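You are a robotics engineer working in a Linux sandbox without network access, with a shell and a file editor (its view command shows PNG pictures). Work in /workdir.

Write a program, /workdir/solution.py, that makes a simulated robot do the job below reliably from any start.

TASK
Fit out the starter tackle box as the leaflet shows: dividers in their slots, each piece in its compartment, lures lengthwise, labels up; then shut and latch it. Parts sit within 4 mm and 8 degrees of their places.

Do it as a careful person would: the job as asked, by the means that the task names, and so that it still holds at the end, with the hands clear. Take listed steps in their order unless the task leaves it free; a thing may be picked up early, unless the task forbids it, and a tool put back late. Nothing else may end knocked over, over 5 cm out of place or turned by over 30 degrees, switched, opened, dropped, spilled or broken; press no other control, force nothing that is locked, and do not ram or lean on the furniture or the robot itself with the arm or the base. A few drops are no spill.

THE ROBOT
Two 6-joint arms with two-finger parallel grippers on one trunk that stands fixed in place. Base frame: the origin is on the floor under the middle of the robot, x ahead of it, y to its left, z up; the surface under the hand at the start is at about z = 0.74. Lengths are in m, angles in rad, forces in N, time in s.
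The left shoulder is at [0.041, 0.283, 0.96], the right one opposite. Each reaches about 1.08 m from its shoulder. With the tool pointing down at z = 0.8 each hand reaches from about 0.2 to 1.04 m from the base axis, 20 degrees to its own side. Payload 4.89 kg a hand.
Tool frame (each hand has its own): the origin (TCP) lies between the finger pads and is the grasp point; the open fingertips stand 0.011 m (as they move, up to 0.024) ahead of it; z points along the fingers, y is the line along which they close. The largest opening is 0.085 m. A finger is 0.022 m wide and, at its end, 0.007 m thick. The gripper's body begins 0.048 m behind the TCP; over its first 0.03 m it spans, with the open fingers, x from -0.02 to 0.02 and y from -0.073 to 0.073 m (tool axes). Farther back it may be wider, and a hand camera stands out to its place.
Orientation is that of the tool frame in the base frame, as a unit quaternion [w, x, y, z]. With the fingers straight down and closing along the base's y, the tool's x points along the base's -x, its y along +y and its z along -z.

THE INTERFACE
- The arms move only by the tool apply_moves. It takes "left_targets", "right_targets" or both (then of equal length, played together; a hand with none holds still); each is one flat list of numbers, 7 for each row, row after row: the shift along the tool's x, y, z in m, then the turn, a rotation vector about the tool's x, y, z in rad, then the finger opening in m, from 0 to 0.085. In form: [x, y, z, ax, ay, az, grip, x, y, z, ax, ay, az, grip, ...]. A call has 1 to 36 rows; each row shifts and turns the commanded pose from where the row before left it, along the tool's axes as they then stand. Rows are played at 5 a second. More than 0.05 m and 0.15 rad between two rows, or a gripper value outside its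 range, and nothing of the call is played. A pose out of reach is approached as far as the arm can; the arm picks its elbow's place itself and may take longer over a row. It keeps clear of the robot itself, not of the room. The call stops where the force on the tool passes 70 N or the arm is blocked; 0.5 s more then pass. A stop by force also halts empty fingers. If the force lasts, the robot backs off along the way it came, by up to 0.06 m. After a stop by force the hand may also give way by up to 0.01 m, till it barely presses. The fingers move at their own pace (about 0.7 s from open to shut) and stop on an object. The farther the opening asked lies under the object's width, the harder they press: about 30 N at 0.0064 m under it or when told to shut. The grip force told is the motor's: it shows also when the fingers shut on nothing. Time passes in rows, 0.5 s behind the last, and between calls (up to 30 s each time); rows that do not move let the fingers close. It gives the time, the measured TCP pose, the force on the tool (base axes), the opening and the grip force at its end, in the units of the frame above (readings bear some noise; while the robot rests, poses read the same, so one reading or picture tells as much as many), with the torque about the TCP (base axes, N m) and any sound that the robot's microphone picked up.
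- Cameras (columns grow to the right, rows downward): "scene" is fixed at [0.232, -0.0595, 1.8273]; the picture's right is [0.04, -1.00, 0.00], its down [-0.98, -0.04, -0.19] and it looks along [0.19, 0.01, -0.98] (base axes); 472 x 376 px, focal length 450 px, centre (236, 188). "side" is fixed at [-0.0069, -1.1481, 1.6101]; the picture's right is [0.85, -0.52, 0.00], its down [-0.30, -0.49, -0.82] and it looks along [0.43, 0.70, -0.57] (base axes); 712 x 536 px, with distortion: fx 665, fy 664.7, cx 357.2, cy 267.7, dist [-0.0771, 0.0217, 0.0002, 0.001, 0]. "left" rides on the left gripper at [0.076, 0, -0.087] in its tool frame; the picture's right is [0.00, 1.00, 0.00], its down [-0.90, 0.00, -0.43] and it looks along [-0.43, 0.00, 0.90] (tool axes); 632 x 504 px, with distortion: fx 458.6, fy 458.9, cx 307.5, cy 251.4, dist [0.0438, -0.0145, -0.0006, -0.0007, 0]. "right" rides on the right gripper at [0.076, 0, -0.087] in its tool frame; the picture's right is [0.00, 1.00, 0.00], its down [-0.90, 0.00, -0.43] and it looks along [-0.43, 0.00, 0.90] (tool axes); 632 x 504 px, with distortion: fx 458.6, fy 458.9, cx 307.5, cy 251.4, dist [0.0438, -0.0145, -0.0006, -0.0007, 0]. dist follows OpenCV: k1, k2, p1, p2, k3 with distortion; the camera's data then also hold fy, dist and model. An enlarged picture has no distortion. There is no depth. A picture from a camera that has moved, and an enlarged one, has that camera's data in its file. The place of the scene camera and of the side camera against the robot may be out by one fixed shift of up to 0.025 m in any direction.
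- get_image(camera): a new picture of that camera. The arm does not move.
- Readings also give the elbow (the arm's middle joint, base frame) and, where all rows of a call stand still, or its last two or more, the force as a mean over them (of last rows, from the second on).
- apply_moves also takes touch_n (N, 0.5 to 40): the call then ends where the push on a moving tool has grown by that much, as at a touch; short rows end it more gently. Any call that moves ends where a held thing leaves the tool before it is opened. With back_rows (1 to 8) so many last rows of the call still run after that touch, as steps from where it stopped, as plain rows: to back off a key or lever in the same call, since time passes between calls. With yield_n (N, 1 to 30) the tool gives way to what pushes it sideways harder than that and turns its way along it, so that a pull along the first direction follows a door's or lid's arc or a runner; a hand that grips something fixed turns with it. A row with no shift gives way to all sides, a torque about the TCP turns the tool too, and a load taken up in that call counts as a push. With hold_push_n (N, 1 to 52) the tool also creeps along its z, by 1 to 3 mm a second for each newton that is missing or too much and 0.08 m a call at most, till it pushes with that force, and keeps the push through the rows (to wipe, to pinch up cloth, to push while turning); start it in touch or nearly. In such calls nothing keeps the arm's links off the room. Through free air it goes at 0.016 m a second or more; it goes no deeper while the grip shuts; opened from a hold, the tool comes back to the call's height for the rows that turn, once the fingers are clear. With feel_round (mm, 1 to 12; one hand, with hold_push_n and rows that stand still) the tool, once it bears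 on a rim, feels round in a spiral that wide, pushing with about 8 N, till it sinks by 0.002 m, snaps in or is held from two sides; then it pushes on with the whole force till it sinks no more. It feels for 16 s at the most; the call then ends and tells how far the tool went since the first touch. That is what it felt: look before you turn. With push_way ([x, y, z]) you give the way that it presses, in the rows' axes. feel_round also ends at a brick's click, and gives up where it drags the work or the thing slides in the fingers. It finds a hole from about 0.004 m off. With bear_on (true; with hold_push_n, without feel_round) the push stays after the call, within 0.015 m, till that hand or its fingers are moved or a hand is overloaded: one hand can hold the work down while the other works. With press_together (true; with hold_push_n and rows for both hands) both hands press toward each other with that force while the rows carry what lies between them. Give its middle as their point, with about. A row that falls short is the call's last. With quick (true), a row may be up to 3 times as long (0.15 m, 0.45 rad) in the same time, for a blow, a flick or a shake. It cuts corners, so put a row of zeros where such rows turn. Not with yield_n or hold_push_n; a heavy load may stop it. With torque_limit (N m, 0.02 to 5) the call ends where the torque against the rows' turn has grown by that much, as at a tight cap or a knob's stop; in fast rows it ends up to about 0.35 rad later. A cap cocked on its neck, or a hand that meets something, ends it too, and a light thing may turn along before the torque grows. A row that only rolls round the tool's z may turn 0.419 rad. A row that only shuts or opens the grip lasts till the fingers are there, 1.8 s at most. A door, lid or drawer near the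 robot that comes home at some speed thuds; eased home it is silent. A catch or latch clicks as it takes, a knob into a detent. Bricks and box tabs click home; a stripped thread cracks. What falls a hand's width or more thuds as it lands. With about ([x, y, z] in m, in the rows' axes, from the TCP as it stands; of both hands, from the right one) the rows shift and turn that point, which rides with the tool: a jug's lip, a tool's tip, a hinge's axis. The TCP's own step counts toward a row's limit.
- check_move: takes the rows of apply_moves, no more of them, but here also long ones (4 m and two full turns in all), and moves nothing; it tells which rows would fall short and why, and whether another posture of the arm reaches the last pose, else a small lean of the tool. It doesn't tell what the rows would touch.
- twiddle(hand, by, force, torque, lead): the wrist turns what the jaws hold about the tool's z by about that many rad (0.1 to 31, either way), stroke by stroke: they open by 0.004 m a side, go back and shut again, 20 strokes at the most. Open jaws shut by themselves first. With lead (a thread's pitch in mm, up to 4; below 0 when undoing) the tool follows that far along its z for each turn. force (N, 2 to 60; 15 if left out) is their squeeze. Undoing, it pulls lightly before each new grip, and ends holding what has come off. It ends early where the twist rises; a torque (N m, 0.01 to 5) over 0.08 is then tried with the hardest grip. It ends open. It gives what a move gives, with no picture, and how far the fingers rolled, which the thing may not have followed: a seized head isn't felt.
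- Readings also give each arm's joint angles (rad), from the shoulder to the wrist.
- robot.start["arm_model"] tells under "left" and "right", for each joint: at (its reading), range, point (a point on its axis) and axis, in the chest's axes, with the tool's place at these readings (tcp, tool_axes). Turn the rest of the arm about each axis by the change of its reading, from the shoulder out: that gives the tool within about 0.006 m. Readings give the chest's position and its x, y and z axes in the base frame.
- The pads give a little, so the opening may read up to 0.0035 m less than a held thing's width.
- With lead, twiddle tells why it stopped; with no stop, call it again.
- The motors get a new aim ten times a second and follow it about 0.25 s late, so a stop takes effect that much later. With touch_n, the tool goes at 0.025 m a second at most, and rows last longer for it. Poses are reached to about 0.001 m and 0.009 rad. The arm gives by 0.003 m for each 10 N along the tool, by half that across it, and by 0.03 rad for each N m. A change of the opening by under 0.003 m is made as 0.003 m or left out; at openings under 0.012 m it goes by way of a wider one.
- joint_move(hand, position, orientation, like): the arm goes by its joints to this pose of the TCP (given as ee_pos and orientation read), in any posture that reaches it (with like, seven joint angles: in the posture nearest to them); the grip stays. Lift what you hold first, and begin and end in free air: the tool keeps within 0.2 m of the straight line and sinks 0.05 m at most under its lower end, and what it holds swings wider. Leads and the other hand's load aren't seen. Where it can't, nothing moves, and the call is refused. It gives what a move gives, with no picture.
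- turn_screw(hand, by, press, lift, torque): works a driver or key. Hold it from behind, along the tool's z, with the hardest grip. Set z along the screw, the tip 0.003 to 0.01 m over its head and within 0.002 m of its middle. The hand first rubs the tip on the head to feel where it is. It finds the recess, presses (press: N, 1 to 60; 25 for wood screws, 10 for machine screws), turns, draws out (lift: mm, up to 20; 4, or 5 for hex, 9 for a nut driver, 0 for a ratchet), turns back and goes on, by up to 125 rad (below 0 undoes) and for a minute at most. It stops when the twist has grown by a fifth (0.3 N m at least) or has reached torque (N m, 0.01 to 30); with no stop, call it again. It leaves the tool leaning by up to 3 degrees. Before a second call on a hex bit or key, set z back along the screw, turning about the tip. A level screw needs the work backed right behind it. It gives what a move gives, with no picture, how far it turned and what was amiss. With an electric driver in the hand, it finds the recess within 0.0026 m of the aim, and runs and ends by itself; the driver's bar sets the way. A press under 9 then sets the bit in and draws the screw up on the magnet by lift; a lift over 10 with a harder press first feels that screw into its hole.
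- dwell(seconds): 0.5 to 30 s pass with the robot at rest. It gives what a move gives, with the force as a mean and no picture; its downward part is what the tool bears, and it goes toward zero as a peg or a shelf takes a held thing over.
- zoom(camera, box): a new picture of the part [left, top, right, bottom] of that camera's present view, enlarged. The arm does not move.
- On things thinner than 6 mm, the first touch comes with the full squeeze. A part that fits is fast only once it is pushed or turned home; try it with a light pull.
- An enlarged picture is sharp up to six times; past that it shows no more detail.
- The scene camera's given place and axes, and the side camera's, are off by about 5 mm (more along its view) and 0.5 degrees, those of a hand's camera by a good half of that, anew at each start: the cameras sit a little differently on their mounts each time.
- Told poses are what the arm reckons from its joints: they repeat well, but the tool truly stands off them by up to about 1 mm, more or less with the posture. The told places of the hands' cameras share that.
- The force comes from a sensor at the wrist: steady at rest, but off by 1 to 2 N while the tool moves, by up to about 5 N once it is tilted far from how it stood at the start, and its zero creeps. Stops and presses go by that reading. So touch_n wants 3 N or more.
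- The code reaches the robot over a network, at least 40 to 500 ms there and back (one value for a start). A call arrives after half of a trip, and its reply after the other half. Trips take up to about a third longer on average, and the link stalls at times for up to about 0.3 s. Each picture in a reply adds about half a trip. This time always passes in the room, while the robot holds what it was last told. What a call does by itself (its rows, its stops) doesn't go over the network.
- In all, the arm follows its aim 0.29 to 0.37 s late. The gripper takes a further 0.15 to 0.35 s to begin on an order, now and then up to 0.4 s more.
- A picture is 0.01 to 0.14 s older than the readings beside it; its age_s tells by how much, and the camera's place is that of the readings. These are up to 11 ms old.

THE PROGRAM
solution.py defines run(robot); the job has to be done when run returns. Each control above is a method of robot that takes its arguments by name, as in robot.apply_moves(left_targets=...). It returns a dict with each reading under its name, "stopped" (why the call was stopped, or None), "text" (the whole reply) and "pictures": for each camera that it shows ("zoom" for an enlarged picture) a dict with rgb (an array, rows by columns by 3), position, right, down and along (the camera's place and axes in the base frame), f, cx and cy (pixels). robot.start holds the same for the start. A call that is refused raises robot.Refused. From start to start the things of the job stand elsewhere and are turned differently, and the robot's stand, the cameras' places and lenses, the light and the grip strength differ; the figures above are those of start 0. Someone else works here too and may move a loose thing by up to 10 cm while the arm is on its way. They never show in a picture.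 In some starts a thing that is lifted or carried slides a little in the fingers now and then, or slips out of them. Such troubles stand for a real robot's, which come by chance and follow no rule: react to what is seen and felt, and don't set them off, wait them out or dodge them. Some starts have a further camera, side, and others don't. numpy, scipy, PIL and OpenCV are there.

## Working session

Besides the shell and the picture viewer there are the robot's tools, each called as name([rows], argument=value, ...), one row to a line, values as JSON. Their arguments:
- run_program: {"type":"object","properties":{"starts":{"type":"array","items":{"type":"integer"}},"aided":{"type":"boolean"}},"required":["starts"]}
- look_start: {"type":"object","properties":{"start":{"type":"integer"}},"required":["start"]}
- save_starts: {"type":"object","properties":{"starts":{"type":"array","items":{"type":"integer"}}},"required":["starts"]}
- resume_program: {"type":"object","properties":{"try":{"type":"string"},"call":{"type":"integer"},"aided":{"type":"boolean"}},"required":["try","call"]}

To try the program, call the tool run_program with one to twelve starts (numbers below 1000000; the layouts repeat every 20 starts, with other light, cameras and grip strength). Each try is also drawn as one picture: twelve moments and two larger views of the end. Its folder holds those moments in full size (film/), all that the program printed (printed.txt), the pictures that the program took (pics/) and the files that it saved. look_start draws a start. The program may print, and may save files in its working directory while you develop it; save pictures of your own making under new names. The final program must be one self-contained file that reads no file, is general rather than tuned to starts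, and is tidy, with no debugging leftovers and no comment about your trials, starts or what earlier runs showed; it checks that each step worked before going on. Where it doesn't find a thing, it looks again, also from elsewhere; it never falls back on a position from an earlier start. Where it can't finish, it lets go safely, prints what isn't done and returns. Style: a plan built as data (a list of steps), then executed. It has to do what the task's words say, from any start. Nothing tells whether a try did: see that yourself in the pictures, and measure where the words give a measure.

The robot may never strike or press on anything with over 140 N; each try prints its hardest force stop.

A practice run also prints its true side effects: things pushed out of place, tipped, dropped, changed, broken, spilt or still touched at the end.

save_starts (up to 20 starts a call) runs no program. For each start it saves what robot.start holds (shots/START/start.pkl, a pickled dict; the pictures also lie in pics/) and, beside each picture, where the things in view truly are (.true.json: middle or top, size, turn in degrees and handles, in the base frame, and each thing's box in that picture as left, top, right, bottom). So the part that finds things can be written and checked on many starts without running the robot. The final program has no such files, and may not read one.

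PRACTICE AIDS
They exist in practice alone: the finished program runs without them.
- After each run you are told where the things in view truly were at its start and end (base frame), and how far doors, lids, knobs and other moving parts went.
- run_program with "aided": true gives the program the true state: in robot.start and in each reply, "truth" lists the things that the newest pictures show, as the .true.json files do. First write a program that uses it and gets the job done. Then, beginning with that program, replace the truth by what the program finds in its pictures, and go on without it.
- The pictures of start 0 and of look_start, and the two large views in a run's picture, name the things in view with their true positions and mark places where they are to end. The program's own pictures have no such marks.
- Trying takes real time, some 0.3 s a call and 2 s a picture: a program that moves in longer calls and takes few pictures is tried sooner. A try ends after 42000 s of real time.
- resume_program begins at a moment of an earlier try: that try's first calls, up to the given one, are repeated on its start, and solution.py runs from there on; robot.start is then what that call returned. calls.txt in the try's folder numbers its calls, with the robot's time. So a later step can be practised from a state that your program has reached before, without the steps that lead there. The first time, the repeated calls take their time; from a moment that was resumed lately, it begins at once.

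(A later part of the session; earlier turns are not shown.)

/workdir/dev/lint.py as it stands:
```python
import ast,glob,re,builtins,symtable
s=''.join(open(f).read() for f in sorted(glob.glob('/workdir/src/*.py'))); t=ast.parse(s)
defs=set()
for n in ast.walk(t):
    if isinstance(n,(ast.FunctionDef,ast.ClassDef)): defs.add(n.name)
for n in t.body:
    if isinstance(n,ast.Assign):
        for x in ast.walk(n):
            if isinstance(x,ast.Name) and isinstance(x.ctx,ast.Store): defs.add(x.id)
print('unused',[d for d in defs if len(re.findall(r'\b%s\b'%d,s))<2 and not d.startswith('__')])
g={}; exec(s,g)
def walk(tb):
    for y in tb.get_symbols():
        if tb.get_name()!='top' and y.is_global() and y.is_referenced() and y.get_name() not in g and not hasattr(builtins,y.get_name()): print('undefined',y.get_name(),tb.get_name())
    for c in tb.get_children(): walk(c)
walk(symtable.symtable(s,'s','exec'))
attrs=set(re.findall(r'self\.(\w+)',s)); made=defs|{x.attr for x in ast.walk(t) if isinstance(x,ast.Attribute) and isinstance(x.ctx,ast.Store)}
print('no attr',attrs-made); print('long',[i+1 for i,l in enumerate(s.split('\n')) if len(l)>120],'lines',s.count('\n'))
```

View /workdir/v/o.png

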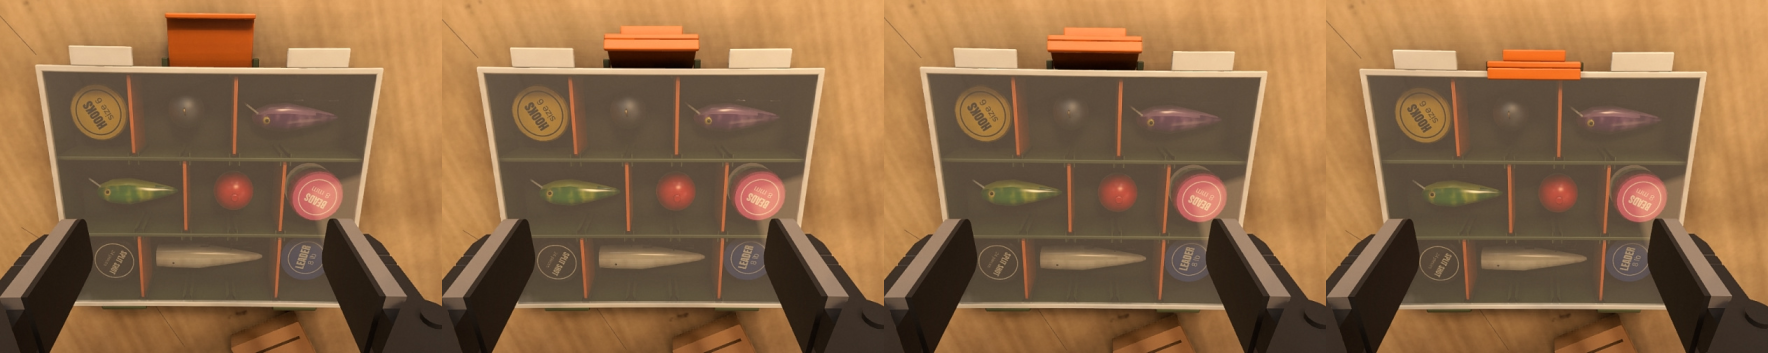

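```bash
cd /workdir && ls && ls dev && wc -l src/*.py && python dev/lint.py 2>&1 | tail -20
```

```text
dev
events.txt
pics
runs
shots
solution.py
src
start0
tools.py
v
a1.py
a2.py
c1.py
c2.py
close.pkl
common.py
d1.py
d2.py
drops.py
e1.py
ed.py
ev.py
evs.py
fin.py
fix61.pkl
head.py
j1.py
j2.py
j3.py
l1.py
l2.py
l3.py
lint.py
m1.py
mk_close.py
mkbox.py
mkres.py
p1.py
p2.py
p3.py
p4.py
rooms.pkl
t1.py
t_aim.py
t_ball.py
t_ballpic.py
t_box.py
t_box1.py
t_box2.py
t_box3.py
t_box4.py
t_box5.py
t_box6.py
t_box7.py
t_box8.py
t_cal.py
t_cal2.py
t_close.py
t_col.py
t_cr.py
t_dim.py
t_div.py
t_div1.py
t_div2.py
t_div3.py
t_fallen.py
t_follow.py
t_fork.py
t_inbox.py
t_inhand.py
t_inhand2.py
t_jolt.py
t_kin.py
t_lat.py
t_lid.py
t_plan.py
t_put.py
t_rack.py
t_rad.py
t_rad2.py
t_rad3.py
t_route.py
t_route2.py
t_route3.py
t_slot.py
t_slot2.py
t_smoke.py
t_survey.py
v1.py
x.py
xlib.py
   216 src/00_head.py
   144 src/10_kin.py
   144 src/20_picture.py
   139 src/22_box.py
   101 src/24_survey.py
   236 src/26_close.py
   179 src/28_fallen.py
   151 src/30_motion.py
   169 src/35_poses.py
   339 src/40_bench.py
   121 src/42_lid.py
   293 src/44_job.py
   236 src/46_job.py
    55 src/50_plan.py
  2523 total
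unused []
no attr set()
long [343, 765, 1366, 2038] lines 2523
```

```bash
cd /workdir && cat src/00_head.py src/10_kin.py src/20_picture.py
```

```text
"""Fit out the starter tackle box as its leaflet shows, then shut and latch it.

The job is the list PLAN at the end of the file. Everything is found with the
hand cameras, which are calibrated on the box before the work begins.

A tool pose is six numbers: x, y, z, lean about the base's x and y, and yaw.
Box axes: u to the right, v from the latch to the hinge, z up from the table.
"""
from collections import namedtuple
from itertools import cycle, product

import cv2
import numpy as np
from scipy import ndimage
from scipy.optimize import least_squares
from scipy.spatial.transform import Rotation

HANDS = ("left", "right")
TABLE = 0.74
TABLE_DEPTH = 0.69
ALL_ROUND = np.arange(12) * np.pi / 6
UP = np.array([0.0, 0.0, 1.0])

# The box.
BOX_HALF = np.array([0.1125, 0.093])
RIM, FLOOR, WALL = 0.040, 0.004, 0.003
CHANNELS = {"front": -0.061, "middle": 0.0, "back": 0.061}
SLOTS = {1: -0.05475, 2: -0.01825, 3: 0.01825, 4: 0.05475}
HINGE = np.array([0.094, 0.042])
TAB_LENGTH, TAB_U = 0.199, 0.070
LID_OPEN = np.radians(136)
LATCH_HINGE = np.array([-0.096, 0.014])

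# The leaflet on its stand, and the coloured marks on it (colour, depth behind
# the foot edge, offset to the left of its middle, height).
LEAFLET_WIDTH, LEAFLET_HEIGHT, LEAFLET_LEAN = 0.42, 0.305, np.radians(30)
LEAFLET_MARKS = (("blue", 0.113, 0.157, 0.201), ("pink", 0.077, 0.158, 0.137),
                 ("purple", 0.040, 0.139, 0.075), ("red", 0.077, 0.080, 0.138),
                 ("green", 0.077, -0.015, 0.137), ("yellow", 0.040, -0.041, 0.075))

# The rack of dividers, and a wooden bar that is only in the way.
RACK_HALF, RACK_PITCH, RACK_TOP, RACK_FLOOR = np.array([0.102, 0.035]), 0.034, 0.016, 0.005
BAR_HALF = np.array([0.060, 0.0175])

# The parts. The fingertips hold one `depth` under its top. A lure's width includes its hooks,
# so its body's `axis` is off the middle, and `hold` is how far toward its head the fingers
# take it so that they miss the ribs of unused slots. A tin's label bears a `ring`, and its
# `rims` are the radius and height of each edge and the colour above it. `relief` is how
# much it counts that the part is lighter than what lies round it. A shape with a `remedy`
# stands in for a part that has fallen over, and tells what is done once that is picked.
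Part = namedtuple("Part", "kind colours length width height depth hold axis ring relief rims remedy",
                  defaults=[0.0, 0.0, 0.0, 0.0, (), None])
HAND_OVER, SET_ASIDE = "hand over", "set aside"


def tin(colour, width, ring, *rims):
    return Part("tin", (colour,), width, width, rims[-1][1], 0.006, ring=ring,
                rims=tuple(rim if len(rim) == 3 else (*rim, colour) for rim in rims))


PIECES = {
    "leader spool": tin("blue", 0.044, 0.0154, (0.022, 0), (0.022, 0.0025, "white"), (0.022, 0.0155), (0.022, 0.018)),
    "bead jar": tin("pink", 0.042, 0.0144, (0.020, 0), (0.021, 0.020), (0.021, 0.029)),
    "hook tin": tin("yellow", 0.042, 0.0162, (0.020, 0, "cream"), (0.021, 0.013), (0.021, 0.020)),
    "green crankbait": Part("lure", ("green",), 0.073, 0.0275, 0.016, 0.013, hold=0.0055, axis=0.003),
    "purple crankbait": Part("lure", ("purple",), 0.073, 0.0275, 0.016, 0.013, hold=-0.0055, axis=0.003),
    "split shot tin": tin("dark", 0.042, 0.0162, (0.020, 0, "cream"), (0.021, 0.013), (0.021, 0.020)),
    "popper": Part("lure", ("white",), 0.092, 0.0256, 0.019, 0.016, axis=0.003),
    "bobber": Part("ball", ("red", "white"), 0.0322, 0.030, 0.031, 0.021),
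    "sinker": Part("ball", ("dark",), 0.0273, 0.025, 0.026, 0.0185),
}
DIVIDER = Part("divider", ("orange",), 0.057, 0.002, 0.035, 0.015)
# A divider whose face is turned up may glare.
GLARING = DIVIDER._replace(colours=("orange", "salmon"))
LID = Part("lid", ("white",), *2 * BOX_HALF, 0.004, 0.0)
DIVIDERS = [f"divider {number}" for number in range(1, 7)]
PARTS = {**PIECES, **dict.fromkeys(DIVIDERS, DIVIDER)}

# A lure's body, by the lure's length: places along it and half widths there, in mm.
LURE_BODIES = {0.073: ((-37.5, -34, -23.5, -10, 3.5, 19, 27, 30), (1.8, 3.3, 5.6, 8.6, 11.1, 10.1, 6.1, 3.1)),
               0.092: ((-46, -41, -19, 10, 29, 46, 48), (1.8, 3.4, 6.8, 10.2, 9.8, 8.5, 7.5))}

# Ranges of hue (degrees), saturation and lightness, with the table's colour as the standard.
COLOURS = {
    "wood": ((45, 80), (0.22, 0.52), (-0.9, 0.6)),
    "table": ((40, 80), (0.10, 0.70), (-1.7, 9)),
    "rim": ((80, 140), (0.08, 0.70), (-9, 9)),
    "rack": ((30, 67), (0.47, 9), (-9, -0.15)),
    "orange": ((32, 68), (0.75, 9), (-9, 9)),
    "salmon": ((25, 52), (0.60, 0.9), (-0.45, 9)),
    "olive": ((82, 135), (0.15, 0.70), (-9, -0.45)),
    "yellow": ((74, 91), (0.70, 9), (-9, 9)),
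    "green": ((91, 145), (0.70, 9), (-1.2, 9)),
    "blue": ((205, 265), (0.18, 9), (-9, 9)),
    "purple": ((280, 322), (0.22, 9), (-9, 9)),
    "pink": ((323, 348), (0.25, 9), (-9, 9)),
    "red": ((352, 385), (0.60, 9), (-9, 9)),
    "dark": ((-999, 999), (-1, 0.19), (-9, -0.20)),
    "white": ((-999, 999), (-1, 0.19), (-0.15, 9)),
    "cream": ((-999, 999), (-1, 0.45), (-0.7, 9)),
}
# Typical tints: log red over green, and log green over blue.
TINTS = {"orange": (0.6, 1.0), "yellow": (0.2, 1.4), "green": (-0.3, 1.1), "blue": (-0.3, -0.6),
         "purple": (0.4, -0.5), "pink": (0.8, -0.4), "red": (1.4, 0.3), "dark": (0.03, 0.0),
         "white": (0.0, 0.0), "cream": (0.1, 0.15), "salmon": (0.6, 0.55)}
NEUTRAL = np.array([-0.15, -0.30])


class Trouble(Exception):
    """A step did not work out as planned."""


# ---------------------------------------------------------------- geometry

def wrap(angle):
    return (angle + np.pi) % (2 * np.pi) - np.pi


def unit(angle):
    return np.stack([np.cos(angle), np.sin(angle)], -1)


def turn(vector):
    return Rotation.from_rotvec(np.array(vector, float)).as_matrix()


def spin(yaw):
    return turn([0, 0, yaw])


class Frame:
    """A place and a heading on the table, or on something `level` above it. Things that
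    have fallen over have `axes` of their own."""

    def __init__(self, x, y, yaw, level=0.0, axes=None):
        self.xy, self.yaw, self.level = np.array([x, y], float), float(yaw), level
        self.origin = np.array([x, y, TABLE + level])
        self.axes = spin(yaw) if axes is None else axes

    def world(self, points):
        return self.origin + np.asarray(points, float) @ self.axes.T

    def local(self, points):
        return (np.asarray(points, float) - self.origin) @ self.axes

    def shifted(self, du, dv, dyaw=0.0, up=0.0):
        return Frame(*self.world([du, dv, 0])[:2], self.yaw + dyaw, self.level + up)

    def carried(self, start, end):
        """This frame, moved as the frame `start` is moved to `end`."""
        return frame_of(end.world(start.local(self.origin)), end.axes @ start.axes.T @ self.axes)

    def covers(self, points, half):
        return (abs(self.local(points)[..., :2]) < half).all(-1)

    @property
    def upright(self):
        return bool(self.axes[2, 2] > 0.98)


def frame_of(origin, axes):
    return Frame(*origin[:2], np.arctan2(axes[1, 0], axes[0, 0]), origin[2] - TABLE, axes)


def centre_of(part, frame):
    return frame.world([0, 0, part.height / 2])


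def frame_about(part, centre, axes):
    return frame_of(centre - axes[:, 2] * part.height / 2, axes)


def pose(point, yaw, lean=(0.0, 0.0)):
    """Tool pose; the wrist leans toward the level vector `lean`, by its length in rad."""
    return np.array([*point, -lean[1], lean[0], yaw], float)


def tool_axes(poses):
    poses = np.asarray(poses, float)
    zero = np.zeros(poses.shape[:-1])
    lean = turn(np.stack([poses[..., 3], poses[..., 4], zero], -1))
    return lean @ turn(np.stack([zero, zero, poses[..., 5]], -1)) * [-1, 1, -1]


def pose_of(point, axes):
    up = -axes[:, 2]
    tilt = np.arctan2(np.hypot(up[0], up[1]), up[2])
    lean = tilt * unit(np.arctan2(up[1], up[0]))
    level = turn([lean[1], -lean[0], 0]) @ axes
    return pose(point, np.arctan2(-level[1, 0], -level[0, 0]), lean)


def moved(tool, shift):
    return tool + np.r_[shift, 0, 0, 0]


def backed(tool, distance):
    """The pose drawn back along its fingers."""
    return moved(tool, -distance * tool_axes(tool)[:, 2])


def finger_tip(opening):
    """How far the fingertips stand ahead of the TCP."""
    return 0.0237 - 0.0127 * (opening / 0.085) ** 2.8


def between(waypoints, step=0.048, swing=0.145):
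    """Poses along straight lines through the waypoints, the first one left out."""
    poses = []
    for a, b in zip(waypoints, waypoints[1:]):
        size = max(np.linalg.norm((b - a)[:3]) / step, np.linalg.norm((b - a)[3:]) / swing)
        count = int(np.ceil(size - 1e-6))
        poses += [a + (b - a) * k / count for k in range(1, count + 1)]
    return np.array(poses or [waypoints[-1]])


# ---------------------------------------------------------------- reach and clearance

Block = namedtuple("Block", "name centre axes half")

BASE = np.array([0.06, -0.42, 0.96])
UPPER_ARM, FOREARM, WRIST_SIDE, WRIST_AHEAD, TOOL_LENGTH = 0.425, 0.392, 0.134, 0.100, 0.242
CAMERA_AT = np.array([0.076, 0.0, -0.087])
CAMERA_PITCH = np.arctan2(0.43, 0.90)
ROLL_LIMIT = 2.95


def mirror(hand):
    return np.array([1.0, 1.0 if hand == "right" else -1.0, 1.0])


def arm_shape(hand, poses):
    """For tool poses: the room left to the arm's limits (rad), the wrist's roll,
    and balls (x, y, z, radius) that cover the links."""
    flip = mirror(hand)
    axes = tool_axes(poses) * flip[:, None]
    x, z = axes[..., 0], axes[..., 2]
    wrist = poses[:, :3] * flip - TOOL_LENGTH * z - BASE
    span = np.maximum(np.hypot(wrist[:, 0], wrist[:, 1]), WRIST_SIDE)
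    pan = np.arctan2(wrist[:, 1], wrist[:, 0]) - np.arcsin(WRIST_SIDE / span)
    out = np.c_[unit(pan), np.zeros(len(pan))]
    side = np.cross([0, 0, 1], out)
    ahead = np.cross(z, side)
    square = np.linalg.norm(ahead, axis=1)
    ahead /= square[:, None] + 1e-9
    knuckle = wrist - WRIST_AHEAD * ahead
    far, high = (knuckle * out).sum(1), knuckle[:, 2]
    bend = np.arccos(np.clip((far ** 2 + high ** 2 - UPPER_ARM ** 2 - FOREARM ** 2)
                             / (2 * UPPER_ARM * FOREARM), -1, 1))
    lift = np.arctan2(far, high) - np.arctan2(FOREARM * np.sin(bend),
                                              UPPER_ARM + FOREARM * np.cos(bend))
    elbow = UPPER_ARM * (np.sin(lift)[:, None] * out + np.cos(lift)[:, None] * [0, 0, 1])
    roll = np.arctan2((np.cross(-ahead, x) * z).sum(1), (-ahead * x).sum(1))
    room = np.min([bend - 0.30, 2.75 - bend, ROLL_LIMIT - abs(roll), square - 0.35,
                   (span - 0.22) * 5], axis=0)
    links = [(0.138 * side, elbow + 0.138 * side, 0.070, 7),
             (elbow, knuckle - 0.127 * side, 0.058, 9),
             (knuckle - 0.127 * side, knuckle + 0.010 * side, 0.053, 4),
             (knuckle - 0.010 * ahead, wrist, 0.053, 4)]
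    balls = [np.c_[(BASE + a + (b - a) * t) * flip, np.full(len(a), radius)]
             for a, b, radius, count in links for t in np.linspace(0, 1, count)]
    return room, roll, np.stack(balls, 1)


def hand_shape(opening):
    """Balls (x, y, z, radius) in the tool frame that cover the gripper and its camera."""
    half, tip = opening / 2, finger_tip(opening)
    balls = [(0, 0, -0.085, 0.038), (0.079, 0, -0.097, 0.030), (0.052, 0, -0.115, 0.022),
             (-0.044, 0, -0.096, 0.030)]
    balls += [(0, 0, z, 0.043) for z in (-0.125, -0.160, -0.195)]
    balls += [(0, 0, z, 0.052) for z in (-0.230, -0.265)]
    for s in (-1, 1):
        knuckle = np.array([0, s * (half + 0.019), tip - 0.052, 0.013])
        crank = np.array([0, s * 0.056, -0.064 - 0.28 * opening, 0.016])
        balls += [knuckle + (crank - knuckle) * t for t in (0, 0.35, 0.7, 1)]
        balls += [(x, s * (half + 0.004), tip - z, 0.0045)
                  for x in (-0.007, 0.007) for z in (0.0045, 0.013, 0.021, 0.031)]
        balls += [(0, s * (half + 0.007), tip - z, 0.007) for z in (0.011, 0.021, 0.031)]
    return np.array(balls)


def placed(balls, poses):
    centres = poses[:, None, :3] + np.einsum("nij,kj->nki", tool_axes(poses), balls[:, :3])
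    return np.dstack([centres, np.broadcast_to(balls[:, 3], centres.shape[:2])])


def gap_to_block(balls, block):
    over = abs((balls[..., :3] - block.centre) @ block.axes) - block.half
    distance = np.linalg.norm(np.maximum(over, 0), axis=-1) + np.minimum(over.max(-1), 0)
    return (distance - balls[..., 3]).min(-1)


def gap_to_blocks(points, blocks):
    balls = np.concatenate([points, np.zeros_like(points[..., :1])], -1)
    return np.min([gap_to_block(balls, block) for block in blocks], axis=0)


def gap_between(balls, others):
    distance = np.linalg.norm(balls[..., None, :3] - others[..., None, :, :3], axis=-1)
    return (distance - balls[..., None, 3] - others[..., None, :, 3]).min((-1, -2))


def unwound(hand, tool):
    """The same pose with its yaw counted so that the wrist need not pass its stop."""
    flip = mirror(hand)[1]
    roll = arm_shape(hand, tool[None])[1][0]
    heading = flip * (np.arctan2(flip * tool[1] - BASE[1], tool[0] - BASE[0]) - 0.25 - roll)
    return np.r_[tool[:5], heading + wrap(tool[5] - heading)]


def looking_at(point, distance, yaw, pitch=0.0):
    """The pose that aims the hand's camera at a point, `pitch` off the vertical."""
    tool = pose([0, 0, 0], yaw, (CAMERA_PITCH - pitch) * unit(yaw))
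    axes = tool_axes(tool)
    along = axes @ [-np.sin(CAMERA_PITCH), 0, np.cos(CAMERA_PITCH)]
    return moved(tool, np.asarray(point) - distance * along - axes @ CAMERA_AT)


def upright_block(name, frame, low, high):
    low, high = np.array(low), np.array(high)
    return Block(name, frame.world((low + high) / 2), frame.axes, (high - low) / 2)


def lid_point(angle, u, along, above=0.0):
    """Box coordinates of a point `along` from the hinge and `above` the lid's middle plane."""
    c, s = np.cos(angle), np.sin(angle)
    return np.array([u, HINGE[0] - along * c + above * s, HINGE[1] + along * s + above * c])


def box_blocks(box, lid_angle):
    return [upright_block("box", box, [*-BOX_HALF - 0.002, 0], [*BOX_HALF + 0.002, RIM]),
            upright_block("latch", box, [-0.030, -0.129, 0], [0.030, -0.09, 0.032]),
            Block("lid", box.world(lid_point(lid_angle, 0, TAB_LENGTH / 2 + 0.008)),
                  box.axes @ turn([-lid_angle, 0, 0]), np.array([0.113, TAB_LENGTH / 2 - 0.008, 0.004]))]


def wall_blocks(box):
    """The box's walls and ribs one by one, for fingers that reach inside."""
    half_u, half_v = BOX_HALF - WALL / 2
    lines = (-half_v, -0.0305, 0.0305, half_v)
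    walls = [([0, v], [half_u, WALL / 2]) for v in lines] + [([u, 0], [WALL / 2, half_v]) for u in (-half_u, half_u)]
    walls += [([u, v], [0.003, 0.0045]) for u, v in product(SLOTS.values(), lines)]
    return [Block("wall", box.world([*middle, RIM / 2]), box.axes, np.array([*half, RIM / 2])) for middle, half in walls]


def leaflet_blocks(leaflet):
    """The sloping sheet, and the stand behind it in steps."""
    half, slope = LEAFLET_WIDTH / 2, turn([0, LEAFLET_LEAN, 0])
    sheet = Block("leaflet", leaflet.world(slope @ [0.004, 0, LEAFLET_HEIGHT / 2]), leaflet.axes @ slope,
                  np.array([0.006, half, LEAFLET_HEIGHT / 2]))
    return [sheet] + [upright_block("leaflet", leaflet, [z * np.tan(LEAFLET_LEAN), -half, 0], [0.17, half, z])
                      for z in (0.04, 0.10, 0.18, 0.26)]


def room_blocks(near_edge):
    room, far_edge = Frame(0, 0, 0), near_edge + TABLE_DEPTH
    return [upright_block("table", room, [near_edge, -2, -0.5], [2, 2, 0]),
            upright_block("shelf", room, [far_edge, -2, -0.5], [3, 2, 2])]


# ---------------------------------------------------------------- pictures

class Picture:
    """A hand camera's picture. `fix` corrects the camera's told place: a shift and a
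    turn in its own axes. The hand itself and what it holds are masked out; `hides`
    may be set to a function that tells which other points are out of sight."""

    def __init__(self, data, tool, opening, fix, load, table):
        self.tool, self.hides = tool, None
        self.told = np.array(data["position"]), np.c_[data["right"], data["down"], data["along"]]
        self.lens = np.array(data.get("dist", np.zeros(5)), float)
        self.focal = np.array([data["f"], data.get("fy", data["f"])])
        self.middle = np.array([data["cx"], data["cy"]])
        self.logs = np.log(cv2.GaussianBlur(data["rgb"].astype(np.float32), (0, 0), 0.7) + 6)
        self.correct(np.zeros(6))
        self.free = np.ones(self.logs.shape[:2], np.float32)
        self.hide(np.r_[finger_outline(opening), load])
        self.correct(fix)
        self.table = table_colour(self.logs[::4, ::4][self.free[::4, ::4] > 0], table)

    def correct(self, fix):
        self.position = self.told[0] + self.told[1] @ fix[:3]
        self.axes = self.told[1] @ turn(fix[3:])

    def hide(self, balls):
        for ball in placed(balls, self.tool[None])[0]:
            depth = (ball[:3] - self.position) @ self.axes[:, 2]
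            if depth > 0.03:
                u, v = self.project(ball[:3])
                radius = 1.15 * self.focal[0] * ball[3] / depth
                cv2.circle(self.free, (int(u), int(v)), int(radius) + 2, 0, -1)

    def cover(self, block, margin):
        """Masks out what a block hides."""
        lattice = np.array(list(product(np.linspace(-1, 1, 9), repeat=3)))
        points = block.centre + (lattice * (block.half + margin)) @ block.axes.T
        points = points[(points - self.position) @ self.axes[:, 2] > 0.02]
        if len(points):
            hull = cv2.convexHull(np.round(self.project(points)).astype(np.int32))
            cv2.fillConvexPoly(self.free, hull, 0)

    def project(self, points):
        seen = (np.asarray(points) - self.position) @ self.axes
        x, y = np.moveaxis(seen[..., :2] / np.maximum(seen[..., 2:], 1e-3), -1, 0)
        k1, k2, p1, p2, k3 = self.lens
        r = np.minimum(x * x + y * y, 1.5)
        gain = 1 + r * (k1 + r * (k2 + r * k3))
        bent = np.stack([x * gain + 2 * p1 * x * y + p2 * (r + 2 * x * x),
                         y * gain + 2 * p2 * x * y + p1 * (r + 2 * y * y)], -1)
        return self.middle + self.focal * bent

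    def rays(self, pixels):
        matrix = np.array([[self.focal[0], 0, self.middle[0]], [0, self.focal[1], self.middle[1]],
                           [0, 0, 1]])
        flat = cv2.undistortPoints(np.array(pixels, float).reshape(-1, 1, 2), matrix, self.lens)
        return np.c_[flat[:, 0], np.ones(len(flat))] @ self.axes.T

    def slide(self, points, z):
        """Where the lines of sight through the points cross the level z."""
        sight = np.asarray(points) - self.position
        return self.position + sight * ((z - self.position[2]) / sight[..., 2])[..., None]

    def sample(self, points):
        """Log colours at the points, and whether each one is in view."""
        pixels = self.project(points).astype(np.float32)
        shape = pixels.shape[:-1]
        pixels = np.resize(pixels, (-(-pixels.size // 1024), 512, 2))
        colours = cv2.remap(self.logs, pixels, None, cv2.INTER_LINEAR, borderMode=cv2.BORDER_REPLICATE)
        free = cv2.remap(self.free, pixels, None, cv2.INTER_LINEAR)
        count = int(np.prod(shape))
        free = free.ravel()[:count].reshape(shape) > 0.99
        return (colours.reshape(-1, 3)[:count].reshape(*shape, 3),
                free & ~self.hides(self, points) if self.hides else free)

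    def tint_of(self, logs):
        logs = logs - self.table
        return -np.diff(logs, axis=-1) - NEUTRAL, logs.mean(-1)

    def tints(self, points):
        """Tint and lightness at the points, and whether each one is in view."""
        logs, free = self.sample(points)
        return *self.tint_of(logs), free

    def tones(self, points):
        """Hue, saturation and lightness at the points, and whether each one is in view."""
        tint, light, free = self.tints(points)
        return tones_of(tint, light), free


def tones_of(tint, light):
    a, b = np.moveaxis(tint, -1, 0)
    return np.degrees(np.arctan2(b, a)), np.hypot(a, b), light


def table_colour(logs, usual=None):
    """The log colour of the wood among the pixels; `usual` is how it looked before."""
    tint, light = -np.diff(logs, axis=1), logs.mean(1)
    warm, yellow = tint.T
    if usual is None:
        wood = (warm + yellow > 0.4) & (warm > 0.1) & (warm < 0.5) & (yellow < 0.8)
    else:
        wood = np.linalg.norm(tint + np.diff(usual), axis=1) < 0.09
    wood &= light > np.percentile(light, 95) - 0.7
    if wood.mean() < 0.08:
        return np.median(logs, 0) if usual is None else usual
    return np.median(logs[wood], 0)


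def likeness(tones, *colours):
    """From 0 to 1, how well the tones fit one of the named colours."""
    best = 0.0
    for ranges in (COLOURS[colour] for colour in colours):
        middle = np.mean(ranges[0])
        values = ((tones[0] - middle + 180) % 360 - 180 + middle, *tones[1:])
        fit = 1.0
        for value, (low, high), soft in zip(values, ranges, (8, 0.08, 0.2)):
            fit = fit * np.clip(0.5 + np.minimum(value - low, high - value) / soft, 0, 1)
        best = np.maximum(best, fit)
    return best.astype(np.float32)


def finger_outline(opening):
    """Balls that hide the fingers from the hand's own camera."""
    half, tip = opening / 2, finger_tip(opening)
    balls = [(x, s * (half + 0.004), tip - z, 0.0065) for s in (-1, 1)
             for x in (-0.008, 0, 0.008) for z in np.arange(0.003, 0.04, 0.005)]
    balls += [(0.004, s * (half + y), tip - z, 0.011) for s in (-1, 1)
              for y, z in ((0.007, 0.028), (0.010, 0.040), (0.022, 0.044), (0.028, 0.054))]
    return np.array(balls)


def grid(half_u, half_v, step, z):
    """Points of a level raster; the first index runs along u, the second along v."""
    u, v = (np.arange(-round(half / step), round(half / step) + 1) * step
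            for half in (half_u, half_v))
    return np.stack(np.broadcast_arrays(u[:, None], v[None], z), -1)


def peak_offset(values, index):
    """Where between the samples a peak lies."""
    a, b, c = values[index - 1:index + 2]
    return 0.5 * (a - c) / min(a - 2 * b + c, -1e-9)
```

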